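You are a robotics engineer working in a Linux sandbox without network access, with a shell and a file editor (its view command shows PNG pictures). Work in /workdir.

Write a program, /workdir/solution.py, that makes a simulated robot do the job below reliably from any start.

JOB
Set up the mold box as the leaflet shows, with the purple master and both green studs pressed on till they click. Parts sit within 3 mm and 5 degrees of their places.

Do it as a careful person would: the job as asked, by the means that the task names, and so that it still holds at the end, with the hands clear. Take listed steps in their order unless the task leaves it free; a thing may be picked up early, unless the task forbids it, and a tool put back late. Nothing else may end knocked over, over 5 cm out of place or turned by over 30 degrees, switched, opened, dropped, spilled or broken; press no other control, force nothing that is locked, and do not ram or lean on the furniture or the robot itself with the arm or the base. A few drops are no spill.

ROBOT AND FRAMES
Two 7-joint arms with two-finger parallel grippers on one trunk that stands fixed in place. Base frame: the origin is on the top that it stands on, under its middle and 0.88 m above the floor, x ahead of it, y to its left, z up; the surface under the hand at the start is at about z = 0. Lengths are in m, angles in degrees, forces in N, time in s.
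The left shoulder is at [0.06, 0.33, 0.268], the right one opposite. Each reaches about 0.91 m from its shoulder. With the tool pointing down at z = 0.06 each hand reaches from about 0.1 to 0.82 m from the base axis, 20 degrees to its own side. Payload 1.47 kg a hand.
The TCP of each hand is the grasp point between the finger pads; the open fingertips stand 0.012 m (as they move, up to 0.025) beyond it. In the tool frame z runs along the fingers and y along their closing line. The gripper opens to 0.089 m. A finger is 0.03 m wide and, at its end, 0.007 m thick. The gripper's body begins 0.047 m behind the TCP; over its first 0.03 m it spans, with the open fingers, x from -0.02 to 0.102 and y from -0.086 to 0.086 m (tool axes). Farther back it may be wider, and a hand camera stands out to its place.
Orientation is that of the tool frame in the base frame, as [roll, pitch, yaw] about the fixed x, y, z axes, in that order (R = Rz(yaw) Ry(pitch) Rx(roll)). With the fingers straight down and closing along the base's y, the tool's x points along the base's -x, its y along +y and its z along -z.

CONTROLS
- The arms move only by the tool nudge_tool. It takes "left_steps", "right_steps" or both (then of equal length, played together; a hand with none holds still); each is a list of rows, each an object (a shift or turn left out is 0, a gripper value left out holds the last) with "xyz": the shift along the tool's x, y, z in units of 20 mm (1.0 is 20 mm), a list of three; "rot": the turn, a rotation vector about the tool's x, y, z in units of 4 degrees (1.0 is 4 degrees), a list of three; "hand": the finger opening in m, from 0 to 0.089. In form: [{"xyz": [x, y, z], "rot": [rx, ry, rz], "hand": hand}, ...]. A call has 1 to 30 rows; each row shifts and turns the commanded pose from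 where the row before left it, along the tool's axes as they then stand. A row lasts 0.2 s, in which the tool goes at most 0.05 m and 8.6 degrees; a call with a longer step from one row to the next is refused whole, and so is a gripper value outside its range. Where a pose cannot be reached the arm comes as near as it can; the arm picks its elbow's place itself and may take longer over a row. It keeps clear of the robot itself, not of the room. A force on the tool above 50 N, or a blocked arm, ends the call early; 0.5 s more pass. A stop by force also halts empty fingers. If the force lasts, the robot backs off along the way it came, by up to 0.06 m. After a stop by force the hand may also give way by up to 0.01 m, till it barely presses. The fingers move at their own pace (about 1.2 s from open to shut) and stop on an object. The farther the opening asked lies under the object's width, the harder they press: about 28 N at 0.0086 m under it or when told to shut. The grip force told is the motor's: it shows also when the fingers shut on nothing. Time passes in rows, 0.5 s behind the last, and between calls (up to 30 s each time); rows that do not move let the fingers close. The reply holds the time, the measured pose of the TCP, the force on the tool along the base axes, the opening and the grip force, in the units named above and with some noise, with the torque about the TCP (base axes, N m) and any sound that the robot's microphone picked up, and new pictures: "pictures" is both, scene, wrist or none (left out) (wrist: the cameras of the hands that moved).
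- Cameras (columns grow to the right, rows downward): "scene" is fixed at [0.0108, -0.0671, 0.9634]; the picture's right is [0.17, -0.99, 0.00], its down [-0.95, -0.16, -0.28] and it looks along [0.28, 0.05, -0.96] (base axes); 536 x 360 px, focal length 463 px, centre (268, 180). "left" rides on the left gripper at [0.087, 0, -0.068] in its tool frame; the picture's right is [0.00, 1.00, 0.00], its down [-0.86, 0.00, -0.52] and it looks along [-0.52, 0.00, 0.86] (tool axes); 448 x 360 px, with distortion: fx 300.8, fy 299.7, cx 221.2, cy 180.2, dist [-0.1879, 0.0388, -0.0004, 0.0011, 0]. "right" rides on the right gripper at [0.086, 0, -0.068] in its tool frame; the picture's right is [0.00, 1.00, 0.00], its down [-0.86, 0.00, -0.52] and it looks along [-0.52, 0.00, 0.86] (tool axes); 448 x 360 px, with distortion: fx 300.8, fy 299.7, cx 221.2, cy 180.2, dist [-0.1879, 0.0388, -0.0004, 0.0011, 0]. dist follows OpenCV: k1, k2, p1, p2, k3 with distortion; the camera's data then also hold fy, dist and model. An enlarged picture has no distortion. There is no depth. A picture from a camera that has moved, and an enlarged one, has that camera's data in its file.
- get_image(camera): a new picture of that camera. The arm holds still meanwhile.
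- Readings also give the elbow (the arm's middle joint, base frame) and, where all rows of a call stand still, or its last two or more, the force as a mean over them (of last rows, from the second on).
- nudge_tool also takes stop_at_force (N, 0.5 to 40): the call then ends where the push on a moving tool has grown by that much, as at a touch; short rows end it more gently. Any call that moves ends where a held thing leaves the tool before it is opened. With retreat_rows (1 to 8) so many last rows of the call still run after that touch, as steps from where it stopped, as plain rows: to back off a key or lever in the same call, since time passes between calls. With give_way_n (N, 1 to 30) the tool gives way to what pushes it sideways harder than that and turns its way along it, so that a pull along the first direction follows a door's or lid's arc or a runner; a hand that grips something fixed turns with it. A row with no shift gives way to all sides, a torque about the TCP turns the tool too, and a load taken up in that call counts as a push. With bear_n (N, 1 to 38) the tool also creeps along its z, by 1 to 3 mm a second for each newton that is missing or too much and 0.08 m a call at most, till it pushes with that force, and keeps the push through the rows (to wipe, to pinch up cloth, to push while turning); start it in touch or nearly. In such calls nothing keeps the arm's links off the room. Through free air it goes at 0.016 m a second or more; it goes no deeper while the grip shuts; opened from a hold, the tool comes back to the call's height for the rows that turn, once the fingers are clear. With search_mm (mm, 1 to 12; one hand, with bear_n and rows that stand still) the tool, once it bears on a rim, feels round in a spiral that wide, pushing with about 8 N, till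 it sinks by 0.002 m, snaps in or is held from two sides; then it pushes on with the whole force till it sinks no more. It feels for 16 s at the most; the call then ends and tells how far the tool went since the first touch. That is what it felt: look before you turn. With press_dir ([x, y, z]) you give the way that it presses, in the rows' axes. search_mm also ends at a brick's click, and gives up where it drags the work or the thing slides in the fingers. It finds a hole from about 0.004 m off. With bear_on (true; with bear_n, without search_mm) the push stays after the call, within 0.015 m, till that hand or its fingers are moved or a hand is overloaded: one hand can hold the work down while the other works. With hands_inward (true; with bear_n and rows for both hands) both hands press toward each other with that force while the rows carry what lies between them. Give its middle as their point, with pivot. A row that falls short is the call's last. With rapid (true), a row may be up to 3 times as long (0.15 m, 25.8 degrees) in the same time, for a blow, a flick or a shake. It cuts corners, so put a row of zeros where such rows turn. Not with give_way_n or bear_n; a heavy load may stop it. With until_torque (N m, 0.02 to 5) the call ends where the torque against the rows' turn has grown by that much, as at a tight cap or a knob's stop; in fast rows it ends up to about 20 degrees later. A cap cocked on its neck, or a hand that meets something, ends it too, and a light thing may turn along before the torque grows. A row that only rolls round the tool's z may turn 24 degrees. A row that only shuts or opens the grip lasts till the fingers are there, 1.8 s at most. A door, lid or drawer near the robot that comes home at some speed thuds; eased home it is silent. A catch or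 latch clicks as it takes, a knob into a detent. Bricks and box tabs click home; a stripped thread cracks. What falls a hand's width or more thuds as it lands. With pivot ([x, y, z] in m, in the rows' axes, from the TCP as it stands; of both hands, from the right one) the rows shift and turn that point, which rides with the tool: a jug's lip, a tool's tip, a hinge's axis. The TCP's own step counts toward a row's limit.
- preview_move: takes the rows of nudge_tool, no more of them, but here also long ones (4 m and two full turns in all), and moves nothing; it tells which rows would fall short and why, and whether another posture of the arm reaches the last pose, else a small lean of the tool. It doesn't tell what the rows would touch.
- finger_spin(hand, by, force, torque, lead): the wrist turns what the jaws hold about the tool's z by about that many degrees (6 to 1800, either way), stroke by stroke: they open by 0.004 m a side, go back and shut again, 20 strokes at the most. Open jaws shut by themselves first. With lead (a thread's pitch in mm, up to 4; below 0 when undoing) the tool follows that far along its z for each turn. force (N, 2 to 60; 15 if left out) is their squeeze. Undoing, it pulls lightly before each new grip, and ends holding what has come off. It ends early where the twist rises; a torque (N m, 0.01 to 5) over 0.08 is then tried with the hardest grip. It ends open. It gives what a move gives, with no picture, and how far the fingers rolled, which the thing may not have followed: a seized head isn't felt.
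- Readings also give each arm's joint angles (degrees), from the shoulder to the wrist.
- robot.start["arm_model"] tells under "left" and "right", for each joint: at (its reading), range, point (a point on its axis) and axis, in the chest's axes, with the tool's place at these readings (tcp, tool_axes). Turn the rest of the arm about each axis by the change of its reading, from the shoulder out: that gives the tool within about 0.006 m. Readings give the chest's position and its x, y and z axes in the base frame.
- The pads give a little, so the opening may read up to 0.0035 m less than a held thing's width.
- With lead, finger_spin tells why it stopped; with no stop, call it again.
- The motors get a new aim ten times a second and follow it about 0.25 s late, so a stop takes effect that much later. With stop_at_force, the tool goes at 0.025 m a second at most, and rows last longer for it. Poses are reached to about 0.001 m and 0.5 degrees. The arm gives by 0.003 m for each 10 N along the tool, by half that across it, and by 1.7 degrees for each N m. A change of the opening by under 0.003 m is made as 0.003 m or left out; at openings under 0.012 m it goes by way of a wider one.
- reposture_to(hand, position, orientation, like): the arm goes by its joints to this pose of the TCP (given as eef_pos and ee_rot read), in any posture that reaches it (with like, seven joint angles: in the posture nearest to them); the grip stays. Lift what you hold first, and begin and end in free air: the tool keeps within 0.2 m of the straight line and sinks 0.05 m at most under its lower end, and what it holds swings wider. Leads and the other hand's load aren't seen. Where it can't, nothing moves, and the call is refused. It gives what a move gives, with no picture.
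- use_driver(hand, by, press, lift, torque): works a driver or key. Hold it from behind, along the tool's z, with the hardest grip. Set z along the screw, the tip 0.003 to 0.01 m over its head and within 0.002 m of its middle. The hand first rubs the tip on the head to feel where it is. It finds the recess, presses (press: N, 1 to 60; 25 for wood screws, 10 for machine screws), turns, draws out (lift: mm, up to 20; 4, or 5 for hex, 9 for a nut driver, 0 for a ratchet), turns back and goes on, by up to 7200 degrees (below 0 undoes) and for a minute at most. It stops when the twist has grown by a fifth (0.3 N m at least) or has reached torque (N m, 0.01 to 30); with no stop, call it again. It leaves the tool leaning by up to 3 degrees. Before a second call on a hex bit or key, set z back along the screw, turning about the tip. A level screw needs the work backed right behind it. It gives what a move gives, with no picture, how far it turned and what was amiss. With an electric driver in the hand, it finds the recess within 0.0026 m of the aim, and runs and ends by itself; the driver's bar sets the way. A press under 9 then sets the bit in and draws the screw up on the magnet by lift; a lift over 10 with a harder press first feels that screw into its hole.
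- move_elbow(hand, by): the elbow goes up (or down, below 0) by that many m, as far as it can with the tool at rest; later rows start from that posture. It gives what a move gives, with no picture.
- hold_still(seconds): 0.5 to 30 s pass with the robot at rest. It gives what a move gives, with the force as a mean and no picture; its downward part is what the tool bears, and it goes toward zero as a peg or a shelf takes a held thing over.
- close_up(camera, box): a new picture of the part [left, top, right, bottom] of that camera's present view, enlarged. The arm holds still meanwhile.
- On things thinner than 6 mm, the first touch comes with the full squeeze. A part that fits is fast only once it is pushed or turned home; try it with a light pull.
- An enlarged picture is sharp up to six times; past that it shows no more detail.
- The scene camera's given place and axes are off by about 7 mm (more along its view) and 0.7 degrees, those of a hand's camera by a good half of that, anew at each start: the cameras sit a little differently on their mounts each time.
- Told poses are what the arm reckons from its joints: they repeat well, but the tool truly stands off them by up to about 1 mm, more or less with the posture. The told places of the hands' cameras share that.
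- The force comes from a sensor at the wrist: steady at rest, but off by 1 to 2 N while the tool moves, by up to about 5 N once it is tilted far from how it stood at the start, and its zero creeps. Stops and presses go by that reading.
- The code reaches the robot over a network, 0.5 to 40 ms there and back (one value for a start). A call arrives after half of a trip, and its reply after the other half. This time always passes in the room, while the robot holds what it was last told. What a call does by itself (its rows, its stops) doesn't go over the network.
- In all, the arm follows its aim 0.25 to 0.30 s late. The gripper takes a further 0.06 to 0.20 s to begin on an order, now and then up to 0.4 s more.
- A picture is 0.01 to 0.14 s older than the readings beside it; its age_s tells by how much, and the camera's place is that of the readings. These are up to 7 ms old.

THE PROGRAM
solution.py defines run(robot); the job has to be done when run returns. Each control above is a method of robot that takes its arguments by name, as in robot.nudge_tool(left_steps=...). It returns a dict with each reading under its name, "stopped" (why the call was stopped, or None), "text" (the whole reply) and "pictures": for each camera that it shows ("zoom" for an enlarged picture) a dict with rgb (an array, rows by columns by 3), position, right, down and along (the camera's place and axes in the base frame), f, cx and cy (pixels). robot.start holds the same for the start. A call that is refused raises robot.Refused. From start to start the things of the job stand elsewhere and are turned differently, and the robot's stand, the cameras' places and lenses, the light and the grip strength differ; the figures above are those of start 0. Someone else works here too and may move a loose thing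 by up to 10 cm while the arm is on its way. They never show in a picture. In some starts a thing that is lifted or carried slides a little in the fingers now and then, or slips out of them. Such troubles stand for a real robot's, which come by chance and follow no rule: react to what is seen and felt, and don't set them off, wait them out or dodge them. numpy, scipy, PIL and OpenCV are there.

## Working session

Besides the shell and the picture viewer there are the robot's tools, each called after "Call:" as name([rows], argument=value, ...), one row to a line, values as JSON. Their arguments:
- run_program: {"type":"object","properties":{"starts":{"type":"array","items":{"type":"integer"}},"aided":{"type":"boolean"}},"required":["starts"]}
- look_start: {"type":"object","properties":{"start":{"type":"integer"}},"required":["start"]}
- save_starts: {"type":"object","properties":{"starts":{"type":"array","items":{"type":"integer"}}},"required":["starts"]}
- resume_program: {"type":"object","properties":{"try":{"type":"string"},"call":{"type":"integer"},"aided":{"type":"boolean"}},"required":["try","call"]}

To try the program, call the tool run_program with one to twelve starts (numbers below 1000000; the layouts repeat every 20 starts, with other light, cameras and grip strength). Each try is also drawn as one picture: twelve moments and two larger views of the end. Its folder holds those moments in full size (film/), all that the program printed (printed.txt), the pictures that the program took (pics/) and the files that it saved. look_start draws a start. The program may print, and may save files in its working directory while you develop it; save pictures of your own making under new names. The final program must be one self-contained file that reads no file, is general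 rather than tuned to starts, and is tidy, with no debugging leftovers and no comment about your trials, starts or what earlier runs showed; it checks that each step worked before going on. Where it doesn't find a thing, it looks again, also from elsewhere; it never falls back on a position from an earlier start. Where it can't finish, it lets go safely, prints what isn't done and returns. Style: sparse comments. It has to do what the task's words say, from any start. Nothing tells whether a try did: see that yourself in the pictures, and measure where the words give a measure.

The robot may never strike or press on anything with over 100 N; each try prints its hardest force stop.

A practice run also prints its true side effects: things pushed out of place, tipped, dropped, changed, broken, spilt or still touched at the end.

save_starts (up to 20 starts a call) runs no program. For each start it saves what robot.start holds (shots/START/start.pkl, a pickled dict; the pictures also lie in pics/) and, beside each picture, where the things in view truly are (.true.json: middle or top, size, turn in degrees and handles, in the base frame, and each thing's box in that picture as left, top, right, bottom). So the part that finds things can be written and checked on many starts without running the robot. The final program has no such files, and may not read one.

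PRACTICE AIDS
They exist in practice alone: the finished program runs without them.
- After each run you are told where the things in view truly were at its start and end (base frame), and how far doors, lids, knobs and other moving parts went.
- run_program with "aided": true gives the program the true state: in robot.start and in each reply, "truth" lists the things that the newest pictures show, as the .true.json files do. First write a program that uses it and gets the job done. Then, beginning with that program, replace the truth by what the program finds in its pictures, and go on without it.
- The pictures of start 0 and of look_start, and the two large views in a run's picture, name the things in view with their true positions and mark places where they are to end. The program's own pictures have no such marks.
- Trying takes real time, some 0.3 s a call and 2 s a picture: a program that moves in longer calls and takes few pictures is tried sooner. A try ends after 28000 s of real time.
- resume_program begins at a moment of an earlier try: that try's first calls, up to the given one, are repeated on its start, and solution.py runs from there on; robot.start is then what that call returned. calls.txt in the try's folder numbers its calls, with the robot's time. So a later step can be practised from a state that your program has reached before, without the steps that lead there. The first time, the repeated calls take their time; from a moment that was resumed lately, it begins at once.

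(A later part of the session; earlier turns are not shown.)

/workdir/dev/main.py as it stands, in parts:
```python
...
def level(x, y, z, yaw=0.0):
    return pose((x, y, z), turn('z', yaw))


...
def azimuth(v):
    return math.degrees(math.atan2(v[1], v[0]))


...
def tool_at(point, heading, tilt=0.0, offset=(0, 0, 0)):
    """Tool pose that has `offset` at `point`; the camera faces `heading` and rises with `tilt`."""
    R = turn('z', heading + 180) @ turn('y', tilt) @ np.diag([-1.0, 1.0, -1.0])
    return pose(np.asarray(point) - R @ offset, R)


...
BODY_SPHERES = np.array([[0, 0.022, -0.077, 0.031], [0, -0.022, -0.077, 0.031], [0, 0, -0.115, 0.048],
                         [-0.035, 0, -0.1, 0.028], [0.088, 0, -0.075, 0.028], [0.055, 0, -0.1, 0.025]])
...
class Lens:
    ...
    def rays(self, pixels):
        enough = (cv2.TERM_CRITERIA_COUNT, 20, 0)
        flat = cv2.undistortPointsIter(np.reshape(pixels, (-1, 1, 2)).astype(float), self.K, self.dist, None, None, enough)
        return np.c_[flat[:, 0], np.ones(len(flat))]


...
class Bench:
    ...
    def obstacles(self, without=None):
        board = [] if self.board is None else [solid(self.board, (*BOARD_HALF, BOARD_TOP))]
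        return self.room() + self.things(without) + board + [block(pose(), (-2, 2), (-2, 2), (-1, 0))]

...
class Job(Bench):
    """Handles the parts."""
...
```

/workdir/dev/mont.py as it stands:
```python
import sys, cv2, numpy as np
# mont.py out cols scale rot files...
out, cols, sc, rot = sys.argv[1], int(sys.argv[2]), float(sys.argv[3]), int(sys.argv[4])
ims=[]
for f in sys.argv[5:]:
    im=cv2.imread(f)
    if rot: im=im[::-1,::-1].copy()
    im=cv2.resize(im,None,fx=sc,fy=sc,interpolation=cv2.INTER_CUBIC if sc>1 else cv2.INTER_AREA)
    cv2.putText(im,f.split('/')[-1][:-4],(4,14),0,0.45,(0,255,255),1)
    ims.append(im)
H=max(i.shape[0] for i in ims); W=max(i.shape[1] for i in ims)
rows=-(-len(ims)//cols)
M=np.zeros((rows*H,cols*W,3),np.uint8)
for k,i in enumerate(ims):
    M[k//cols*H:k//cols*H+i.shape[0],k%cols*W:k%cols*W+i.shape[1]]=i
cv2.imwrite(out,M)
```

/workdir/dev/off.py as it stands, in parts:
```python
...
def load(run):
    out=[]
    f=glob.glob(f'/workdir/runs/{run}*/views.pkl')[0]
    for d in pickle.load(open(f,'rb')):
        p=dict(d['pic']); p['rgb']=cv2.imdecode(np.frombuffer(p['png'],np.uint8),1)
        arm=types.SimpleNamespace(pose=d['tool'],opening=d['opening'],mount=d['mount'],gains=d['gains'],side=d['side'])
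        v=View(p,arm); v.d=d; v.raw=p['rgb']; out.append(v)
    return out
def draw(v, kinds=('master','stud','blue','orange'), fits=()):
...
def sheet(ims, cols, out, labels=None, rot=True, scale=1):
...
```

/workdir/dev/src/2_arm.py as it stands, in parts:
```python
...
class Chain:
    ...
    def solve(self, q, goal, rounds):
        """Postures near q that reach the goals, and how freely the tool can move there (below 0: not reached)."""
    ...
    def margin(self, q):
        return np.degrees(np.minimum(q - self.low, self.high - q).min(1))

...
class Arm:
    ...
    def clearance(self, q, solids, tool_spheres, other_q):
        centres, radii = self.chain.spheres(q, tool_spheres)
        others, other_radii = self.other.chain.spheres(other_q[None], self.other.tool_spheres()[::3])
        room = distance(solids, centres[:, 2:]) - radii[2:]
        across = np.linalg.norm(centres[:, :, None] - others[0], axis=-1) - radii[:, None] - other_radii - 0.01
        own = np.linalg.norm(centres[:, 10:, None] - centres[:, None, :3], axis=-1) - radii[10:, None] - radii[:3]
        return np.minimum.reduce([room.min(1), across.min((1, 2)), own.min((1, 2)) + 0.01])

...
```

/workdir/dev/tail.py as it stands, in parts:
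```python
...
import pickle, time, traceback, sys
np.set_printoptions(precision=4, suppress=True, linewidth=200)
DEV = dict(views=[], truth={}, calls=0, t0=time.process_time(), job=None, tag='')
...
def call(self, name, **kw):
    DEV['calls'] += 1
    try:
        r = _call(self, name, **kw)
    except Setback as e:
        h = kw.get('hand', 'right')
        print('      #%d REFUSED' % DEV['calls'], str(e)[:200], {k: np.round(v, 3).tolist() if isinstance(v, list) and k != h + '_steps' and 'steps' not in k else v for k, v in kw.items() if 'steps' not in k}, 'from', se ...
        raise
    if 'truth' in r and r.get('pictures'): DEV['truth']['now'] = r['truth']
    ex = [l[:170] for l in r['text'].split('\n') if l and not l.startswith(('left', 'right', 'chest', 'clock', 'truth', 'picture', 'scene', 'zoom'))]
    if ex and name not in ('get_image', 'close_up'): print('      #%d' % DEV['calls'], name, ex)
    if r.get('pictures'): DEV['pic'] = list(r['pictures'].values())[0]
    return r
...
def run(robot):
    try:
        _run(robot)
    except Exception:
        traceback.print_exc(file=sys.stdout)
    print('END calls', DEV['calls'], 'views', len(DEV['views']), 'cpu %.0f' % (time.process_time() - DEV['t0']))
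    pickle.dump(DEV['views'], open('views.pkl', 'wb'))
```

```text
truly, at the start (base frame, m): grooved base middle [0.31, 0.018, 0.022], turned 17.0 degrees; blue wall middle [0.265, 0.245, 0.036], turned 0.0 degrees; orange wall middle [0.299, -0.205, 0.036], turned 0.0 degrees; blue wall middle [0.265, 0.185, 0.036], turned 0.0 degrees; orange wall middle [0.299, -0.265, 0.036], turned 0.0 degrees; paperweight master middle [0.188, -0.2, 0.023], turned -56.0 degrees; locating stud middle [0.165, 0.243, 0.009], turned -173.0 degrees; locating stud middle [0.232, -0.148, 0.016], turned 65.0 degrees; mold box leaflet middle [0.505, -0.07, 0.133], turned -90.0 degrees; paint shaker rubber cup middle [0.453, 0.23, 0.082], slid to -0.0 (shut 0.0, open 0.004); paint shaker plug middle [0.673, 0.15, 0.24], turned -90.0 degrees; ultraviolet lamp middle [0.418, -0.42, 0.048], turned -90.0 degrees; paint shaker middle [0.453, 0.23, 0.035], turned -90.0 degrees; resin stirrer head middle [0.396, 0.45, 0.299], slid to 0.0 (shut 0.0, open 0.11); mold making board middle [0.285, -0.01, 0.01], turned -90.0 degrees; ultraviolet lamp tray middle [0.375, -0.42, 0.019], slid to 0.0 (shut 0.0, open 0.13)
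truly, at the end (base frame, m): grooved base middle [0.31, 0.018, 0.022], turned 17.0 degrees; blue wall middle [0.265, 0.245, 0.036], turned 0.0 degrees; orange wall middle [0.299, -0.205, 0.036], turned 0.0 degrees; blue wall middle [0.265, 0.185, 0.036], turned 0.0 degrees; orange wall middle [0.299, -0.265, 0.036], turned 0.0 degrees; paperweight master middle [0.188, -0.2, 0.023], turned -56.0 degrees; locating stud middle [0.165, 0.243, 0.009], turned -173.0 degrees; locating stud middle [0.232, -0.148, 0.016], turned 65.0 degrees; resin stirrer head middle [0.396, 0.45, 0.299], slid to 0.0 (shut 0.0, open 0.11); resin stirrer paddle middle [0.348, 0.45, 0.184], turned to 0.0 degrees (shut 0.0, open 360.0); ultraviolet lamp start button middle [0.368, -0.485, 0.1], slid to -0.0 (shut 0.0, open 0.003); paint shaker rubber cup middle [0.453, 0.23, 0.082], slid to -0.0 (shut 0.0, open 0.004); ultraviolet lamp middle [0.418, -0.42, 0.048], turned -90.0 degrees; resin stirrer middle [0.383, 0.45, 0.185], turned -90.0 degrees; ultraviolet lamp tray middle [0.375, -0.42, 0.019], slid to 0.0 (shut 0.0, open 0.13); paint shaker middle [0.453, 0.23, 0.035], turned -90.0 degrees
truly, parts that move: paint shaker rubber cup slides from 0 (shut) to 4 (open) mm: -0 at the start, -0 to -0 on the way, -0 at the end; resin stirrer head slides from 0 (shut) to 110 (open) mm: 0 at the start, 0 to 0 on the way, 0 at the end; ultraviolet lamp tray slides from 0 (shut) to 130 (open) mm: 0 at the start, 0 to 0 on the way, 0 at the end; resin stirrer paddle turns from 0 (shut) to 360 (open) degrees: 0 at the start, 0 to 0 on the way, 0 at the end; resin stirrer power switch turns from 0 (shut) to 40 (open) degrees: -0 at the start, -0 to -0 on the way, -0 at the end; ultraviolet lamp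 start button slides from 0 (shut) to 3 (open) mm: -0 at the start, -0 to -0 on the way, -0 at the end
survey board [ 0.288 -0.007] 0.0 base [0.3113 0.0227 0.0273] [('master', [0.189, -0.195, 0.023]), ('stud', [0.235, -0.145, 0.018]), ('stud', [0.166, 0.238, 0.018])]
layout 18
STEP #10 prepare [] t=12 cpu=1
calibrated left [ 3.1 -1.   1.6] [-0.19  0.11  0.22] (np.float64(0.00018000108675254794), [4, 4, 4, 4, 4, 4]) err [-0.  -0.4  0. ] true [0.31, 0.018, 0.022] yaw 17 tilt 0
STEP #25 prepare [] t=35 cpu=2
calibrated right [-1.6 -0.5 -0.1] [ 0.06 -0.18 -0.56] (np.float64(0.00017331937220464074), [4, 4, 4, 4, 4, 4]) err [ 0.6 -0.1 -0. ] true [0.31, 0.018, 0.022] yaw 17 tilt 0
      #76 REFUSED reposture_to was refused: it found no way there; nothing moved {'hand': 'left', 'position': [0.165, 0.243, 0.125], 'orientation': [180.0, 0.0, -165.0], 'like': [-10.356, -36.37, 31.881, 163.153, -156.362, -51.346, 15.977]} from [-4.9, -39.8, 30.8, 163.0, -95.9, -12.6, -15.0] [0.3625, 0.1022, 0.2033]
setback stud [0.165 0.243 0.009] reposture_to was refused: it found no way there; nothing moved
      #77 REFUSED reposture_to was refused: it found no way there; nothing moved {'hand': 'left', 'position': [0.265, 0.245, 0.16], 'orientation': [180.0, 0.0, 180.0], 'like': [-44.77, -26.223, 51.715, 144.564, -154.989, -55.104, -11.038]} from [-4.9, -39.8, 30.8, 163.0, -95.9, -12.6, -15.0] [0.3625, 0.1022, 0.2033]
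setback blue [0.265 0.245 0.036] reposture_to was refused: it found no way there; nothing moved
The mold box is set up.
END calls 80 views 25 cpu 5

start 19: the program ran to its end; ended at 101 s after 79 calls; force stops 0; side effects: none; picture: runs/010_start19/film.png
truly, at the start (base frame, m): grooved base middle [0.229, 0.046, 0.022], turned -109.0 degrees; blue wall middle [0.215, 0.295, 0.036], turned 0.0 degrees; orange wall middle [0.249, -0.155, 0.036], turned 0.0 degrees; blue wall middle [0.215, 0.235, 0.036], turned 0.0 degrees; orange wall middle [0.249, -0.215, 0.036], turned 0.0 degrees; paperweight master middle [0.191, -0.104, 0.023], turned 111.0 degrees; locating stud middle [0.203, 0.212, 0.016], turned -104.0 degrees; locating stud middle [0.343, -0.113, 0.007], turned 25.0 degrees; paint shaker plug middle [0.623, 0.2, 0.24], turned -90.0 degrees; paint shaker rubber cup middle [0.403, 0.28, 0.082], slid to -0.0 (shut 0.0, open 0.004); mold box leaflet middle [0.455, -0.02, 0.133], turned -90.0 degrees; ultraviolet lamp middle [0.368, -0.37, 0.048], turned -90.0 degrees; resin stirrer head middle [0.346, 0.5, 0.299], slid to 0.0 (shut 0.0, open 0.11); ultraviolet lamp start button middle [0.318, -0.435, 0.1], slid to -0.0 (shut 0.0, open 0.003); paint shaker middle [0.403, 0.28, 0.035], turned -90.0 degrees; ultraviolet lamp tray middle [0.325, -0.37, 0.019], slid to 0.0 (shut 0.0, open 0.13)
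truly, at the end (base frame, m): grooved base middle [0.229, 0.046, 0.022], turned -109.0 degrees; blue wall middle [0.215, 0.295, 0.036], turned 0.0 degrees; orange wall middle [0.249, -0.155, 0.036], turned 0.0 degrees; blue wall middle [0.215, 0.235, 0.036], turned 0.0 degrees; orange wall middle [0.249, -0.215, 0.036], turned 0.0 degrees; paperweight master middle [0.191, -0.104, 0.023], turned 111.0 degrees; locating stud middle [0.203, 0.212, 0.016], turned -104.0 degrees; locating stud middle [0.343, -0.113, 0.007], turned 25.0 degrees; resin stirrer head middle [0.346, 0.5, 0.299], slid to 0.0 (shut 0.0, open 0.11); resin stirrer paddle middle [0.298, 0.5, 0.184], turned to 0.0 degrees (shut 0.0, open 360.0); ultraviolet lamp start button middle [0.318, -0.435, 0.1], slid to -0.0 (shut 0.0, open 0.003); paint shaker rubber cup middle [0.403, 0.28, 0.082], slid to -0.0 (shut 0.0, open 0.004); ultraviolet lamp middle [0.368, -0.37, 0.048], turned -90.0 degrees; ultraviolet lamp plug middle [0.623, -0.47, 0.24], turned -90.0 degrees; paint shaker middle [0.403, 0.28, 0.035], turned -90.0 degrees; ultraviolet lamp tray middle [0.325, -0.37, 0.019], slid to 0.0 (shut 0.0, open 0.13)
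truly, parts that move: paint shaker rubber cup slides from 0 (shut) to 4 (open) mm: -0 at the start, -0 to -0 on the way, -0 at the end; resin stirrer head slides from 0 (shut) to 110 (open) mm: 0 at the start, 0 to 0 on the way, 0 at the end; ultraviolet lamp start button slides from 0 (shut) to 3 (open) mm: -0 at the start, -0 to -0 on the way, -0 at the end; ultraviolet lamp tray slides from 0 (shut) to 130 (open) mm: 0 at the start, 0 to 0 on the way, 0 at the end; resin stirrer paddle turns from 0 (shut) to 360 (open) degrees: 0 at the start, 0 to 0 on the way, 0 at the end; resin stirrer power switch turns from 0 (shut) to 40 (open) degrees: -0 at the start, -0 to -0 on the way, -0 at the end
survey board [0.24  0.041] 0.0 base [0.2311 0.048  0.028 ] [('master', [0.193, -0.099, 0.023]), ('stud', [0.344, -0.113, 0.018]), ('stud', [0.206, 0.209, 0.018])]
layout 19
STEP #11 prepare [] t=12 cpu=1
calibrated left [ 3.6 -1.1 -6.7] [-0.13  0.05  0.07] (np.float64(0.00010431563436883618), [4, 4, 4, 4, 4, 4]) err [ 0.6 -1.7 -0. ] true [0.229, 0.046, 0.022] yaw -109 tilt 0
STEP #25 prepare [] t=32 cpu=2
calibrated right [ 0.2 -2.7  1.2] [-0.08 -0.21  0.07] (np.float64(9.484215009417733e-05), [4, 4, 4, 4, 4, 4]) err [0.5 0.4 0. ] true [0.229, 0.046, 0.022] yaw -109 tilt 0
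The mold box is set up.
END calls 79 views 29 cpu 6
```

```bash
cd /workdir; ls runs/010_start1/film; sed -n 66,73p runs/010_start1/calls.txt; tail -4 runs/010_start3/calls.txt; python3 - <<'E'
import sys; sys.path.insert(0,'/workdir/dev')
from off import *
for r in ('010_start1/','010_start3/'):
    V=load(r[:-1]+'/../'+r[:-1]) if False else None
for r in ('010_start1','010_start3'):
    D=pickle.load(open(f'/workdir/runs/{r}/views.pkl','rb'))
    for d in D[-5:]: print(r,d['call'],d['side'],d['tool'][:3,3],round(azimuth(d['tool'][:3,0])))
E
sed -i "s#f=glob.glob(f'/workdir/runs/{run}\*/views.pkl')\[0\]#f=(glob.glob(f'/workdir/runs/{run}/views.pkl') or glob.glob(f'/workdir/runs/{run}*/views.pkl'))[0]#" dev/off.py
```

```text
00_0s.png
01_12s.png
02_18s.png
03_33s.png
04_44s.png
05_50s.png
06_61s.png
07_66s.png
08_78s.png
09_90s.png
10_96s.png
11_104s.png
66 83.6 s reposture_to
67 83.6 s close_up
68 86.0 s reposture_to
69 88.4 s reposture_to
70 90.4 s reposture_to
71 92.0 s reposture_to
72 93.8 s reposture_to
73 95.7 s reposture_to
81 105.9 s reposture_to
82 105.9 s close_up
83 107.5 s reposture_to
84 109.4 s reposture_to
010_start1 61 right [ 0.2445 -0.014   0.1252] 120
010_start1 64 right [0.1758 0.2754 0.1245] -150
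010_start1 67 right [0.1758 0.2751 0.1247] 90
010_start1 75 left [0.247  0.3689 0.16  ] -2
010_start1 78 left [0.2466 0.3689 0.1596] -92
010_start3 69 left [0.2279 0.2997 0.1604] 92
010_start3 74 left [0.2262 0.3241 0.1253] 105
010_start3 77 left [0.227  0.3235 0.1247] 15
010_start3 79 left [0.2569 0.3334 0.1245] 0
010_start3 82 left [0.257  0.3332 0.1253] 150
```

View /workdir/runs/010_start3/film.png

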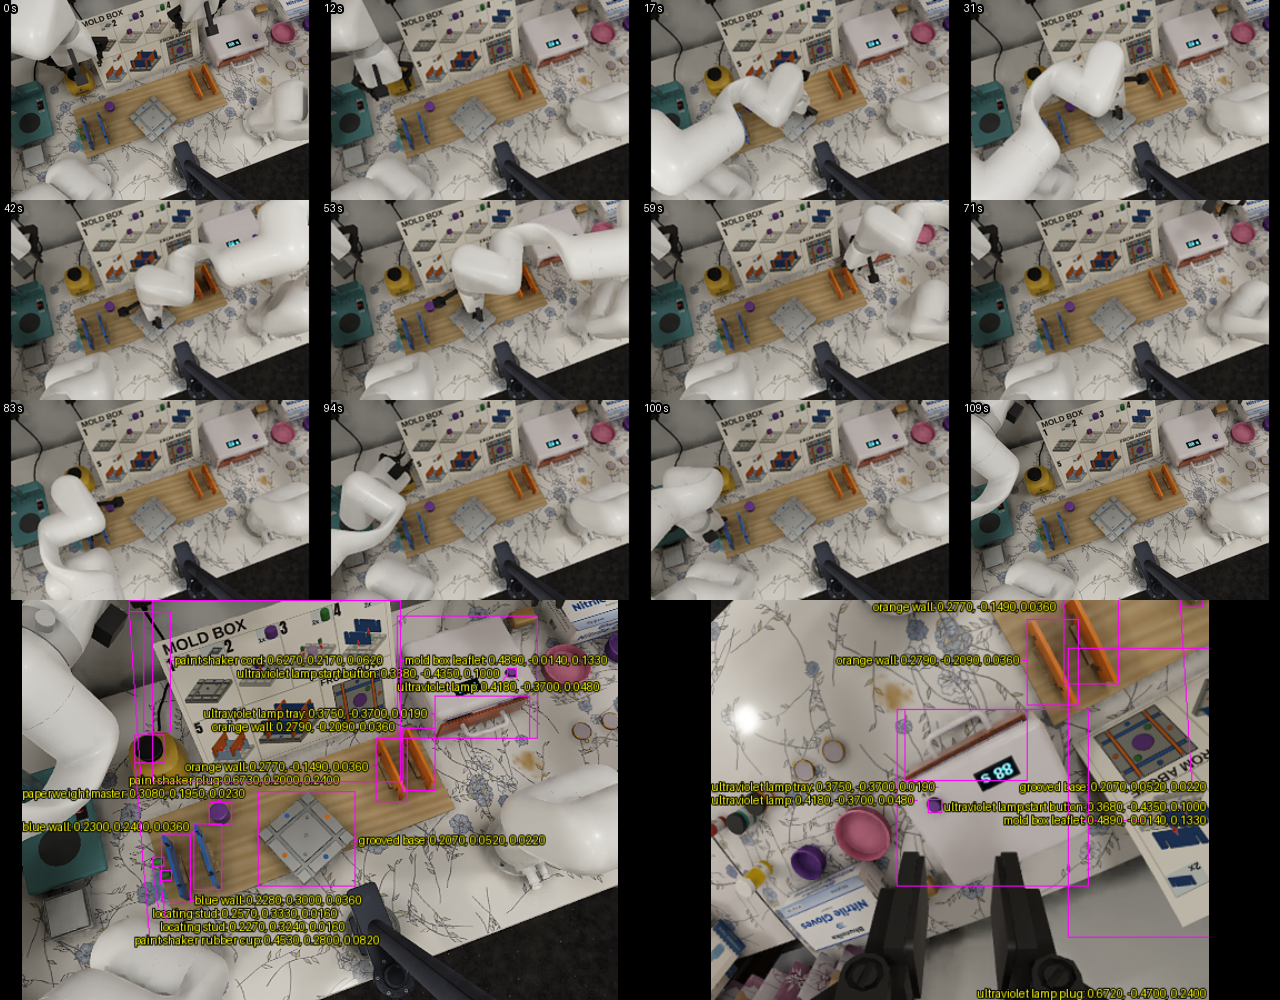

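```bash
cd /workdir/dev; python3 - <<'E'
s=open('tail.py').read()
s=s.replace("np.set_printoptions(","_print = print\nLOG = open('log.txt', 'w')\ndef print(*a, **k):\n    _print(*a, file=LOG, flush=True)\n    if str(a[0]).startswith(('Not done', 'The mold', 'END', 'Traceback', 'SHOW')): _print(*a)\nnp.set_printoptions(")
s=s.replace("traceback.print_exc(file=sys.stdout)","print(traceback.format_exc()[-900:].join(['Traceback ', '']))")
s=s.replace("'picture', 'scene', 'zoom'))]","'picture', 'scene', 'zoom', 'head pan', 'stops so far'))]")
s=s.replace("""    if r.get('pictures'): DEV['pic']""","""    h = kw.get('hand') or ('left' if 'left_steps' in kw else 'right')
    if 'left_eef_pos' in r: _print(DEV['calls'], name, h, r[h + '_eef_pos'], r[h + '_ee_rot'], r[h + '_joint angles'], r[h + '_force'], r[h + '_grip_width'], np.round(kw['like']).tolist() if 'like' in kw else (len(kw.get(h + '_steps', [])), kw.get('stop_at_force')), r['stopped'] and r['stopped'][:60], file=MOVES, flush=True)
    if r.get('pictures'): DEV['pic']""")
s=s.replace("LOG = open('log.txt', 'w')","LOG, MOVES = open('log.txt', 'w'), open('moves.txt', 'w')")
open('tail.py','w').write(s)
E
cat > /workdir/solution.py <<'E'
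def run(robot):
    s=robot.start
    print([s[k] for k in ('left_eef_pos','left_ee_rot','left_joint angles','left_force')])
    robot.get_image(camera='left')
    r=robot.reposture_to(hand='right',position=[0.3,-0.25,0.5],orientation=[180,-100,200],like=[20,-30,0,130,180,0,0])
    print(r['right_joint angles'])
    robot.get_image(camera='right')
E
```

```text
(no output)
```

Call:
resume_program(try="010_start3", call=84)

```text
start 3: the program ran to its end; ended at 111 s after 3 calls; force stops 1, the hardest at 50 N; side effects: none; picture: runs/011_start3/film.png
truly, at the start (base frame, m): grooved base middle [0.207, 0.052, 0.022], turned 113.0 degrees; blue wall middle [0.228, 0.3, 0.036], turned 2.0 degrees; orange wall middle [0.277, -0.149, 0.036], turned 2.0 degrees; blue wall middle [0.23, 0.24, 0.036], turned 2.0 degrees; orange wall middle [0.279, -0.209, 0.036], turned 2.0 degrees; paperweight master middle [0.308, 0.195, 0.023], turned -66.0 degrees; locating stud middle [0.257, 0.333, 0.016], turned 88.0 degrees; locating stud middle [0.227, 0.324, 0.016], turned -91.0 degrees; mold box leaflet middle [0.489, -0.014, 0.133], turned -88.0 degrees; paint shaker rubber cup middle [0.453, 0.28, 0.082], slid to -0.0 (shut 0.0, open 0.004); resin stirrer paddle middle [0.348, 0.5, 0.184], turned to 0.0 degrees (shut 0.0, open 360.0); paint shaker plug middle [0.673, 0.2, 0.24], turned -90.0 degrees; paint shaker middle [0.453, 0.28, 0.035], turned -90.0 degrees; ultraviolet lamp middle [0.418, -0.37, 0.048], turned -90.0 degrees; ultraviolet lamp start button middle [0.368, -0.435, 0.1], slid to -0.0 (shut 0.0, open 0.003); ultraviolet lamp tray middle [0.375, -0.37, 0.019], slid to 0.0 (shut 0.0, open 0.13)
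truly, at the end (base frame, m): grooved base middle [0.207, 0.052, 0.022], turned 113.0 degrees; blue wall middle [0.228, 0.3, 0.036], turned 2.0 degrees; orange wall middle [0.277, -0.149, 0.036], turned 2.0 degrees; blue wall middle [0.23, 0.24, 0.036], turned 2.0 degrees; orange wall middle [0.279, -0.209, 0.036], turned 2.0 degrees; paperweight master middle [0.308, 0.195, 0.023], turned -66.0 degrees; locating stud middle [0.257, 0.333, 0.016], turned 88.0 degrees; locating stud middle [0.227, 0.324, 0.016], turned -91.0 degrees; paint shaker plug middle [0.673, 0.2, 0.24], turned -90.0 degrees; ink bottle middle [0.567, -0.202, 0.578], turned -100.0 degrees; ink bottle middle [0.568, -0.3, 0.578], turned -110.0 degrees; ink bottle middle [0.565, -0.347, 0.578], turned -108.0 degrees; paint shaker rubber cup middle [0.453, 0.28, 0.082], slid to -0.0 (shut 0.0, open 0.004); paint shaker cord middle [0.627, 0.217, 0.062]; ultraviolet lamp start button middle [0.368, -0.435, 0.1], slid to -0.0 (shut 0.0, open 0.003); mold box leaflet middle [0.489, -0.014, 0.133], turned -88.0 degrees
truly, parts that move: paint shaker rubber cup slides from 0 (shut) to 4 (open) mm: -0 at the start, -0 to -0 on the way, -0 at the end; resin stirrer paddle turns from 0 (shut) to 360 (open) degrees: 0 at the start, 0 to 0 on the way, 0 at the end; ultraviolet lamp start button slides from 0 (shut) to 3 (open) mm: -0 at the start, -0 to -0 on the way, -0 at the end; ultraviolet lamp tray slides from 0 (shut) to 130 (open) mm: 0 at the start, 0 to 0 on the way, 0 at the end; resin stirrer power switch turns from 0 (shut) to 40 (open) degrees: -0 at the start, -0 to -0 on the way, -0 at the end
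[[0.524, 0.1806, 0.4641], [98.4, -29.2, 45.7], [43.1, -35.4, -21.9, 137.0, 102.2, 13.5, -56.8], [1.2, -0.5, -6.5]]
[-20.6, 10.9, 40.9, 95.3, 28.8, 147.0, -120.5]
```

```bash
cd /workdir; ls runs/011_start3/pics | tail -6; python3 dev/mont.py v/a.png 2 1.3 1 $(ls runs/011_start3/pics/*.png | tail -2); cat $(ls runs/011_start3/pics/*right.json | tail -1)
```

```text
104_left.json
104_left.png
106_right.json
106_right.png
{"position": [0.3093, -0.1393, 0.5184], "right": [0.0565, 0.9203, -0.387], "down": [0.6988, -0.3134, -0.643], "along": [-0.713, -0.2342, -0.6609], "f": 300.8, "cx": 221.2, "cy": 180.2, "fy": 299.7, "dist": [-0.1879, 0.0388, -0.0004, 0.0011, 0], "model": "radial", "age_s": 0.035}
```

View /workdir/v/a.png

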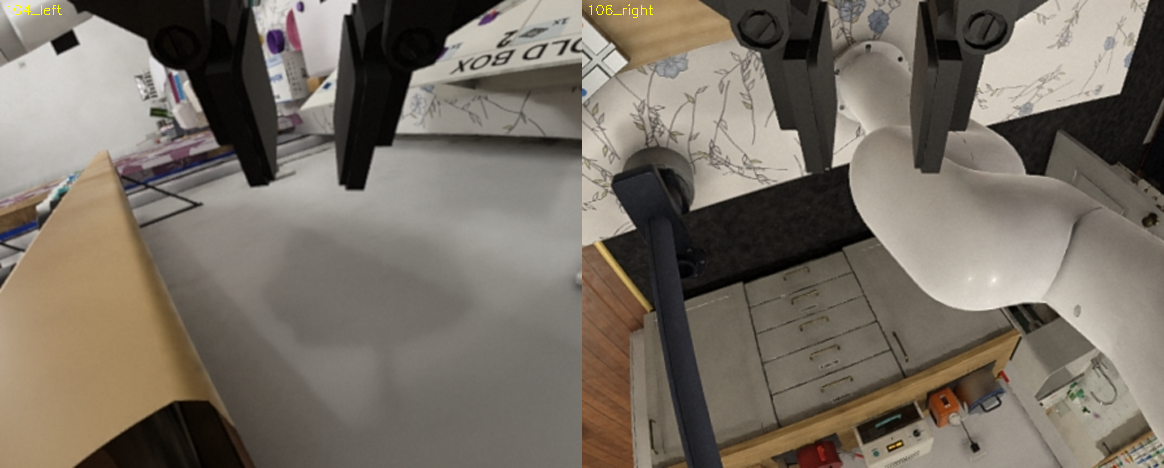

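```bash
cd /workdir; cat runs/011_start3/pics/104_left.json; echo; python3 - <<'E'
import sys; sys.path.insert(0,'/workdir/dev')
from off import *
import json
p=json.load(open('/workdir/runs/011_start3/pics/104_left.json')); L=Lens(p); R=np.transpose([p['right'],p['down'],p['along']]); c=np.array(p['position'])
for nm,(u,v) in dict(edge1=(0,292),edge2=(95,152),mid=(60,420),mid2=(104,152),back=(240,440),back2=(112,160)).items():
    r=(L.rays([447-u/1.3,359-v/1.3])@R.T)[0]; print(nm,r/np.linalg.norm(r), c+r*(0.53-c[2])/r[2])
s=pickle.load(open('/workdir/shots/1/start.pkl','rb'))
class Rb: start=s
job=Job(Rb); job.board=level(0.26,0.113,0)
rng=np.random.default_rng(0)
for P,z in (((0.247,0.369),0.07),((0.215,0.345),0.07),((0.215,0.245),0.07),((0.265,0.355),0.07),((0.254,0.324),0.035),((0.227,0.324),0.035),((0.165,0.243),0.03),((0.182,-0.241),0.045),((0.282,-0.309),0.035),((0.249,-0.265),0.07)):
  for arm in job.arms:
    for hd in (0,180):
      T=tool_at((*P,z),hd); n=600
      q,e=arm.chain.solve(rng.uniform(*arm.SEEDS,(n,7)),np.tile(T,(n,1,1)),30); mid=(arm.chain.low+arm.chain.high)/2; q=(q-mid+np.pi)%(2*np.pi)-np.pi+mid
      g=arm.clearance(q,job.obstacles(),BODY_SPHERES,arm.REST); ok=(e>0.015)&(arm.chain.margin(q)>5)&(g>0)&(q[:,5]>0)&(np.abs(q[:,4])<2)
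      if ok.any():
        k=np.flatnonzero(ok); k=k[np.argmax(-np.abs(q[k,1])*0.3-np.abs(q[k,4])*0.2+np.minimum(g[k],0.03)*30)]; print(P,arm.side,hd,ok.sum(),np.degrees(q[k]).round(),'gap %.3f ease %.3f'%(g[k],e[k]))
E
```

```text
{"position": [0.5256, 0.2762, 0.5147], "right": [-0.2359, -0.4463, 0.8632], "down": [-0.9138, -0.2004, -0.3534], "along": [0.3307, -0.8721, -0.3605], "f": 300.8, "cx": 221.2, "cy": 180.2, "fy": 299.7, "dist": [-0.1879, 0.0388, -0.0004, 0.0011, 0], "model": "radial", "age_s": 0.056}
edge1 [ 0.216  -0.9195  0.3285] [0.5357 0.2334 0.53  ]
edge2 [ 0.0009 -0.9997  0.0242] [ 0.5261 -0.3555  0.53  ]
mid [ 0.5038 -0.8045  0.3146] [0.5501 0.2371 0.53  ]
mid2 [ 0.0073 -1.      0.0045] [ 0.5503 -3.1131  0.53  ]
back [ 0.7011 -0.7125 -0.0298] [0.1655 0.6421 0.53  ]
back2 [ 0.031  -0.9995 -0.007 ] [0.4575 2.473  0.53  ]
(0.215, 0.345) right 0 396 [73. 56.  7. 58. -6. 66. 80.] gap 0.027 ease 0.045
(0.215, 0.245) right 0 422 [75. 34. -0. 96.  0. 49. 75.] gap 0.052 ease 0.080
(0.215, 0.245) right 180 405 [  75.   34.   -0.   96.    0.   49. -105.] gap 0.014 ease 0.080
(0.265, 0.355) left 0 58 [ 34. -58. -57. 176. -55.  61.  30.] gap 0.031 ease 0.070
(0.265, 0.355) left 180 54 [-47. -58.  57. 176.  55.  60. 137.] gap 0.026 ease 0.070
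(0.265, 0.355) right 0 476 [73. 66.  0. 41. -0. 73. 73.] gap 0.031 ease 0.025
(0.265, 0.355) right 180 491 [  73.   66.   -0.   41.    0.   73. -107.] gap 0.026 ease 0.025
(0.254, 0.324) right 0 410 [74. 56. -0. 65.  0. 59. 73.] gap 0.009 ease 0.053
(0.254, 0.324) right 180 406 [  73.   56.    0.   65.   -0.   59. -106.] gap 0.012 ease 0.053
(0.227, 0.324) right 0 364 [76. 54. -0. 68. -0. 58. 76.] gap 0.033 ease 0.056
(0.165, 0.243) right 0 372 [ 80.  36.  -0. 101.   0.  43.  80.] gap 0.014 ease 0.083
(0.182, -0.241) left 0 385 [ 78.  35.   0. 100.  -0.  45.  78.] gap 0.006 ease 0.082
(0.182, -0.241) left 180 394 [  78.   35.   -0.  100.    0.   45. -102.] gap 0.001 ease 0.082
(0.249, -0.265) left 0 450 [72. 40.  0. 87. -0. 53. 72.] gap 0.014 ease 0.073
(0.249, -0.265) left 180 437 [  72.   40.   -0.   87.    0.   53. -108.] gap 0.026 ease 0.073
(0.249, -0.265) right 0 47 [ 65. -70. -64. 176. -63.  72.  61.] gap 0.014 ease 0.068
(0.249, -0.265) right 180 54 [  65.  -70.  -64.  176.  -63.   72. -119.] gap 0.026 ease 0.068
```

```bash
cd /workdir; cat > dev/data.py <<'E'
from off import *
def dataset(pat='010_start*'):
    out=[]
    for d in sorted(glob.glob('/workdir/runs/'+pat)):
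        V=load(d.split('/')[-1]); i=0
        P=[v for v in V if 'part' in v.d]
        for a,b in zip(P[::2],P[1::2]): out.append((d.split('start')[-1],a.d['part'][0],a.d['part'][1],[a,b]))
    return out
E
python3 - <<'E'
import sys; sys.path.insert(0,'/workdir/dev')
from data import *
D=dataset()
def crop(v,f): 
    im=draw(v,(k,)); h,w=im.shape[:2]; return cv2.resize(im[int(h*f):int(h*(1-f)),int(w*f):int(w*(1-f))],(224,180),interpolation=cv2.INTER_AREA)
ims=[];lab=[]
for s,k,T,vs in D:
    if k=='stud': ims+=[crop(v,0.2) for v in vs]; lab+=[s,s]
for s,k,T,vs in D:
    if k=='master': ims+=[crop(v,0.05) for v in vs]; lab+=[s,s]
sheet(ims,8,'/workdir/v/a.png',lab)
E
```

```text
(no output)
```

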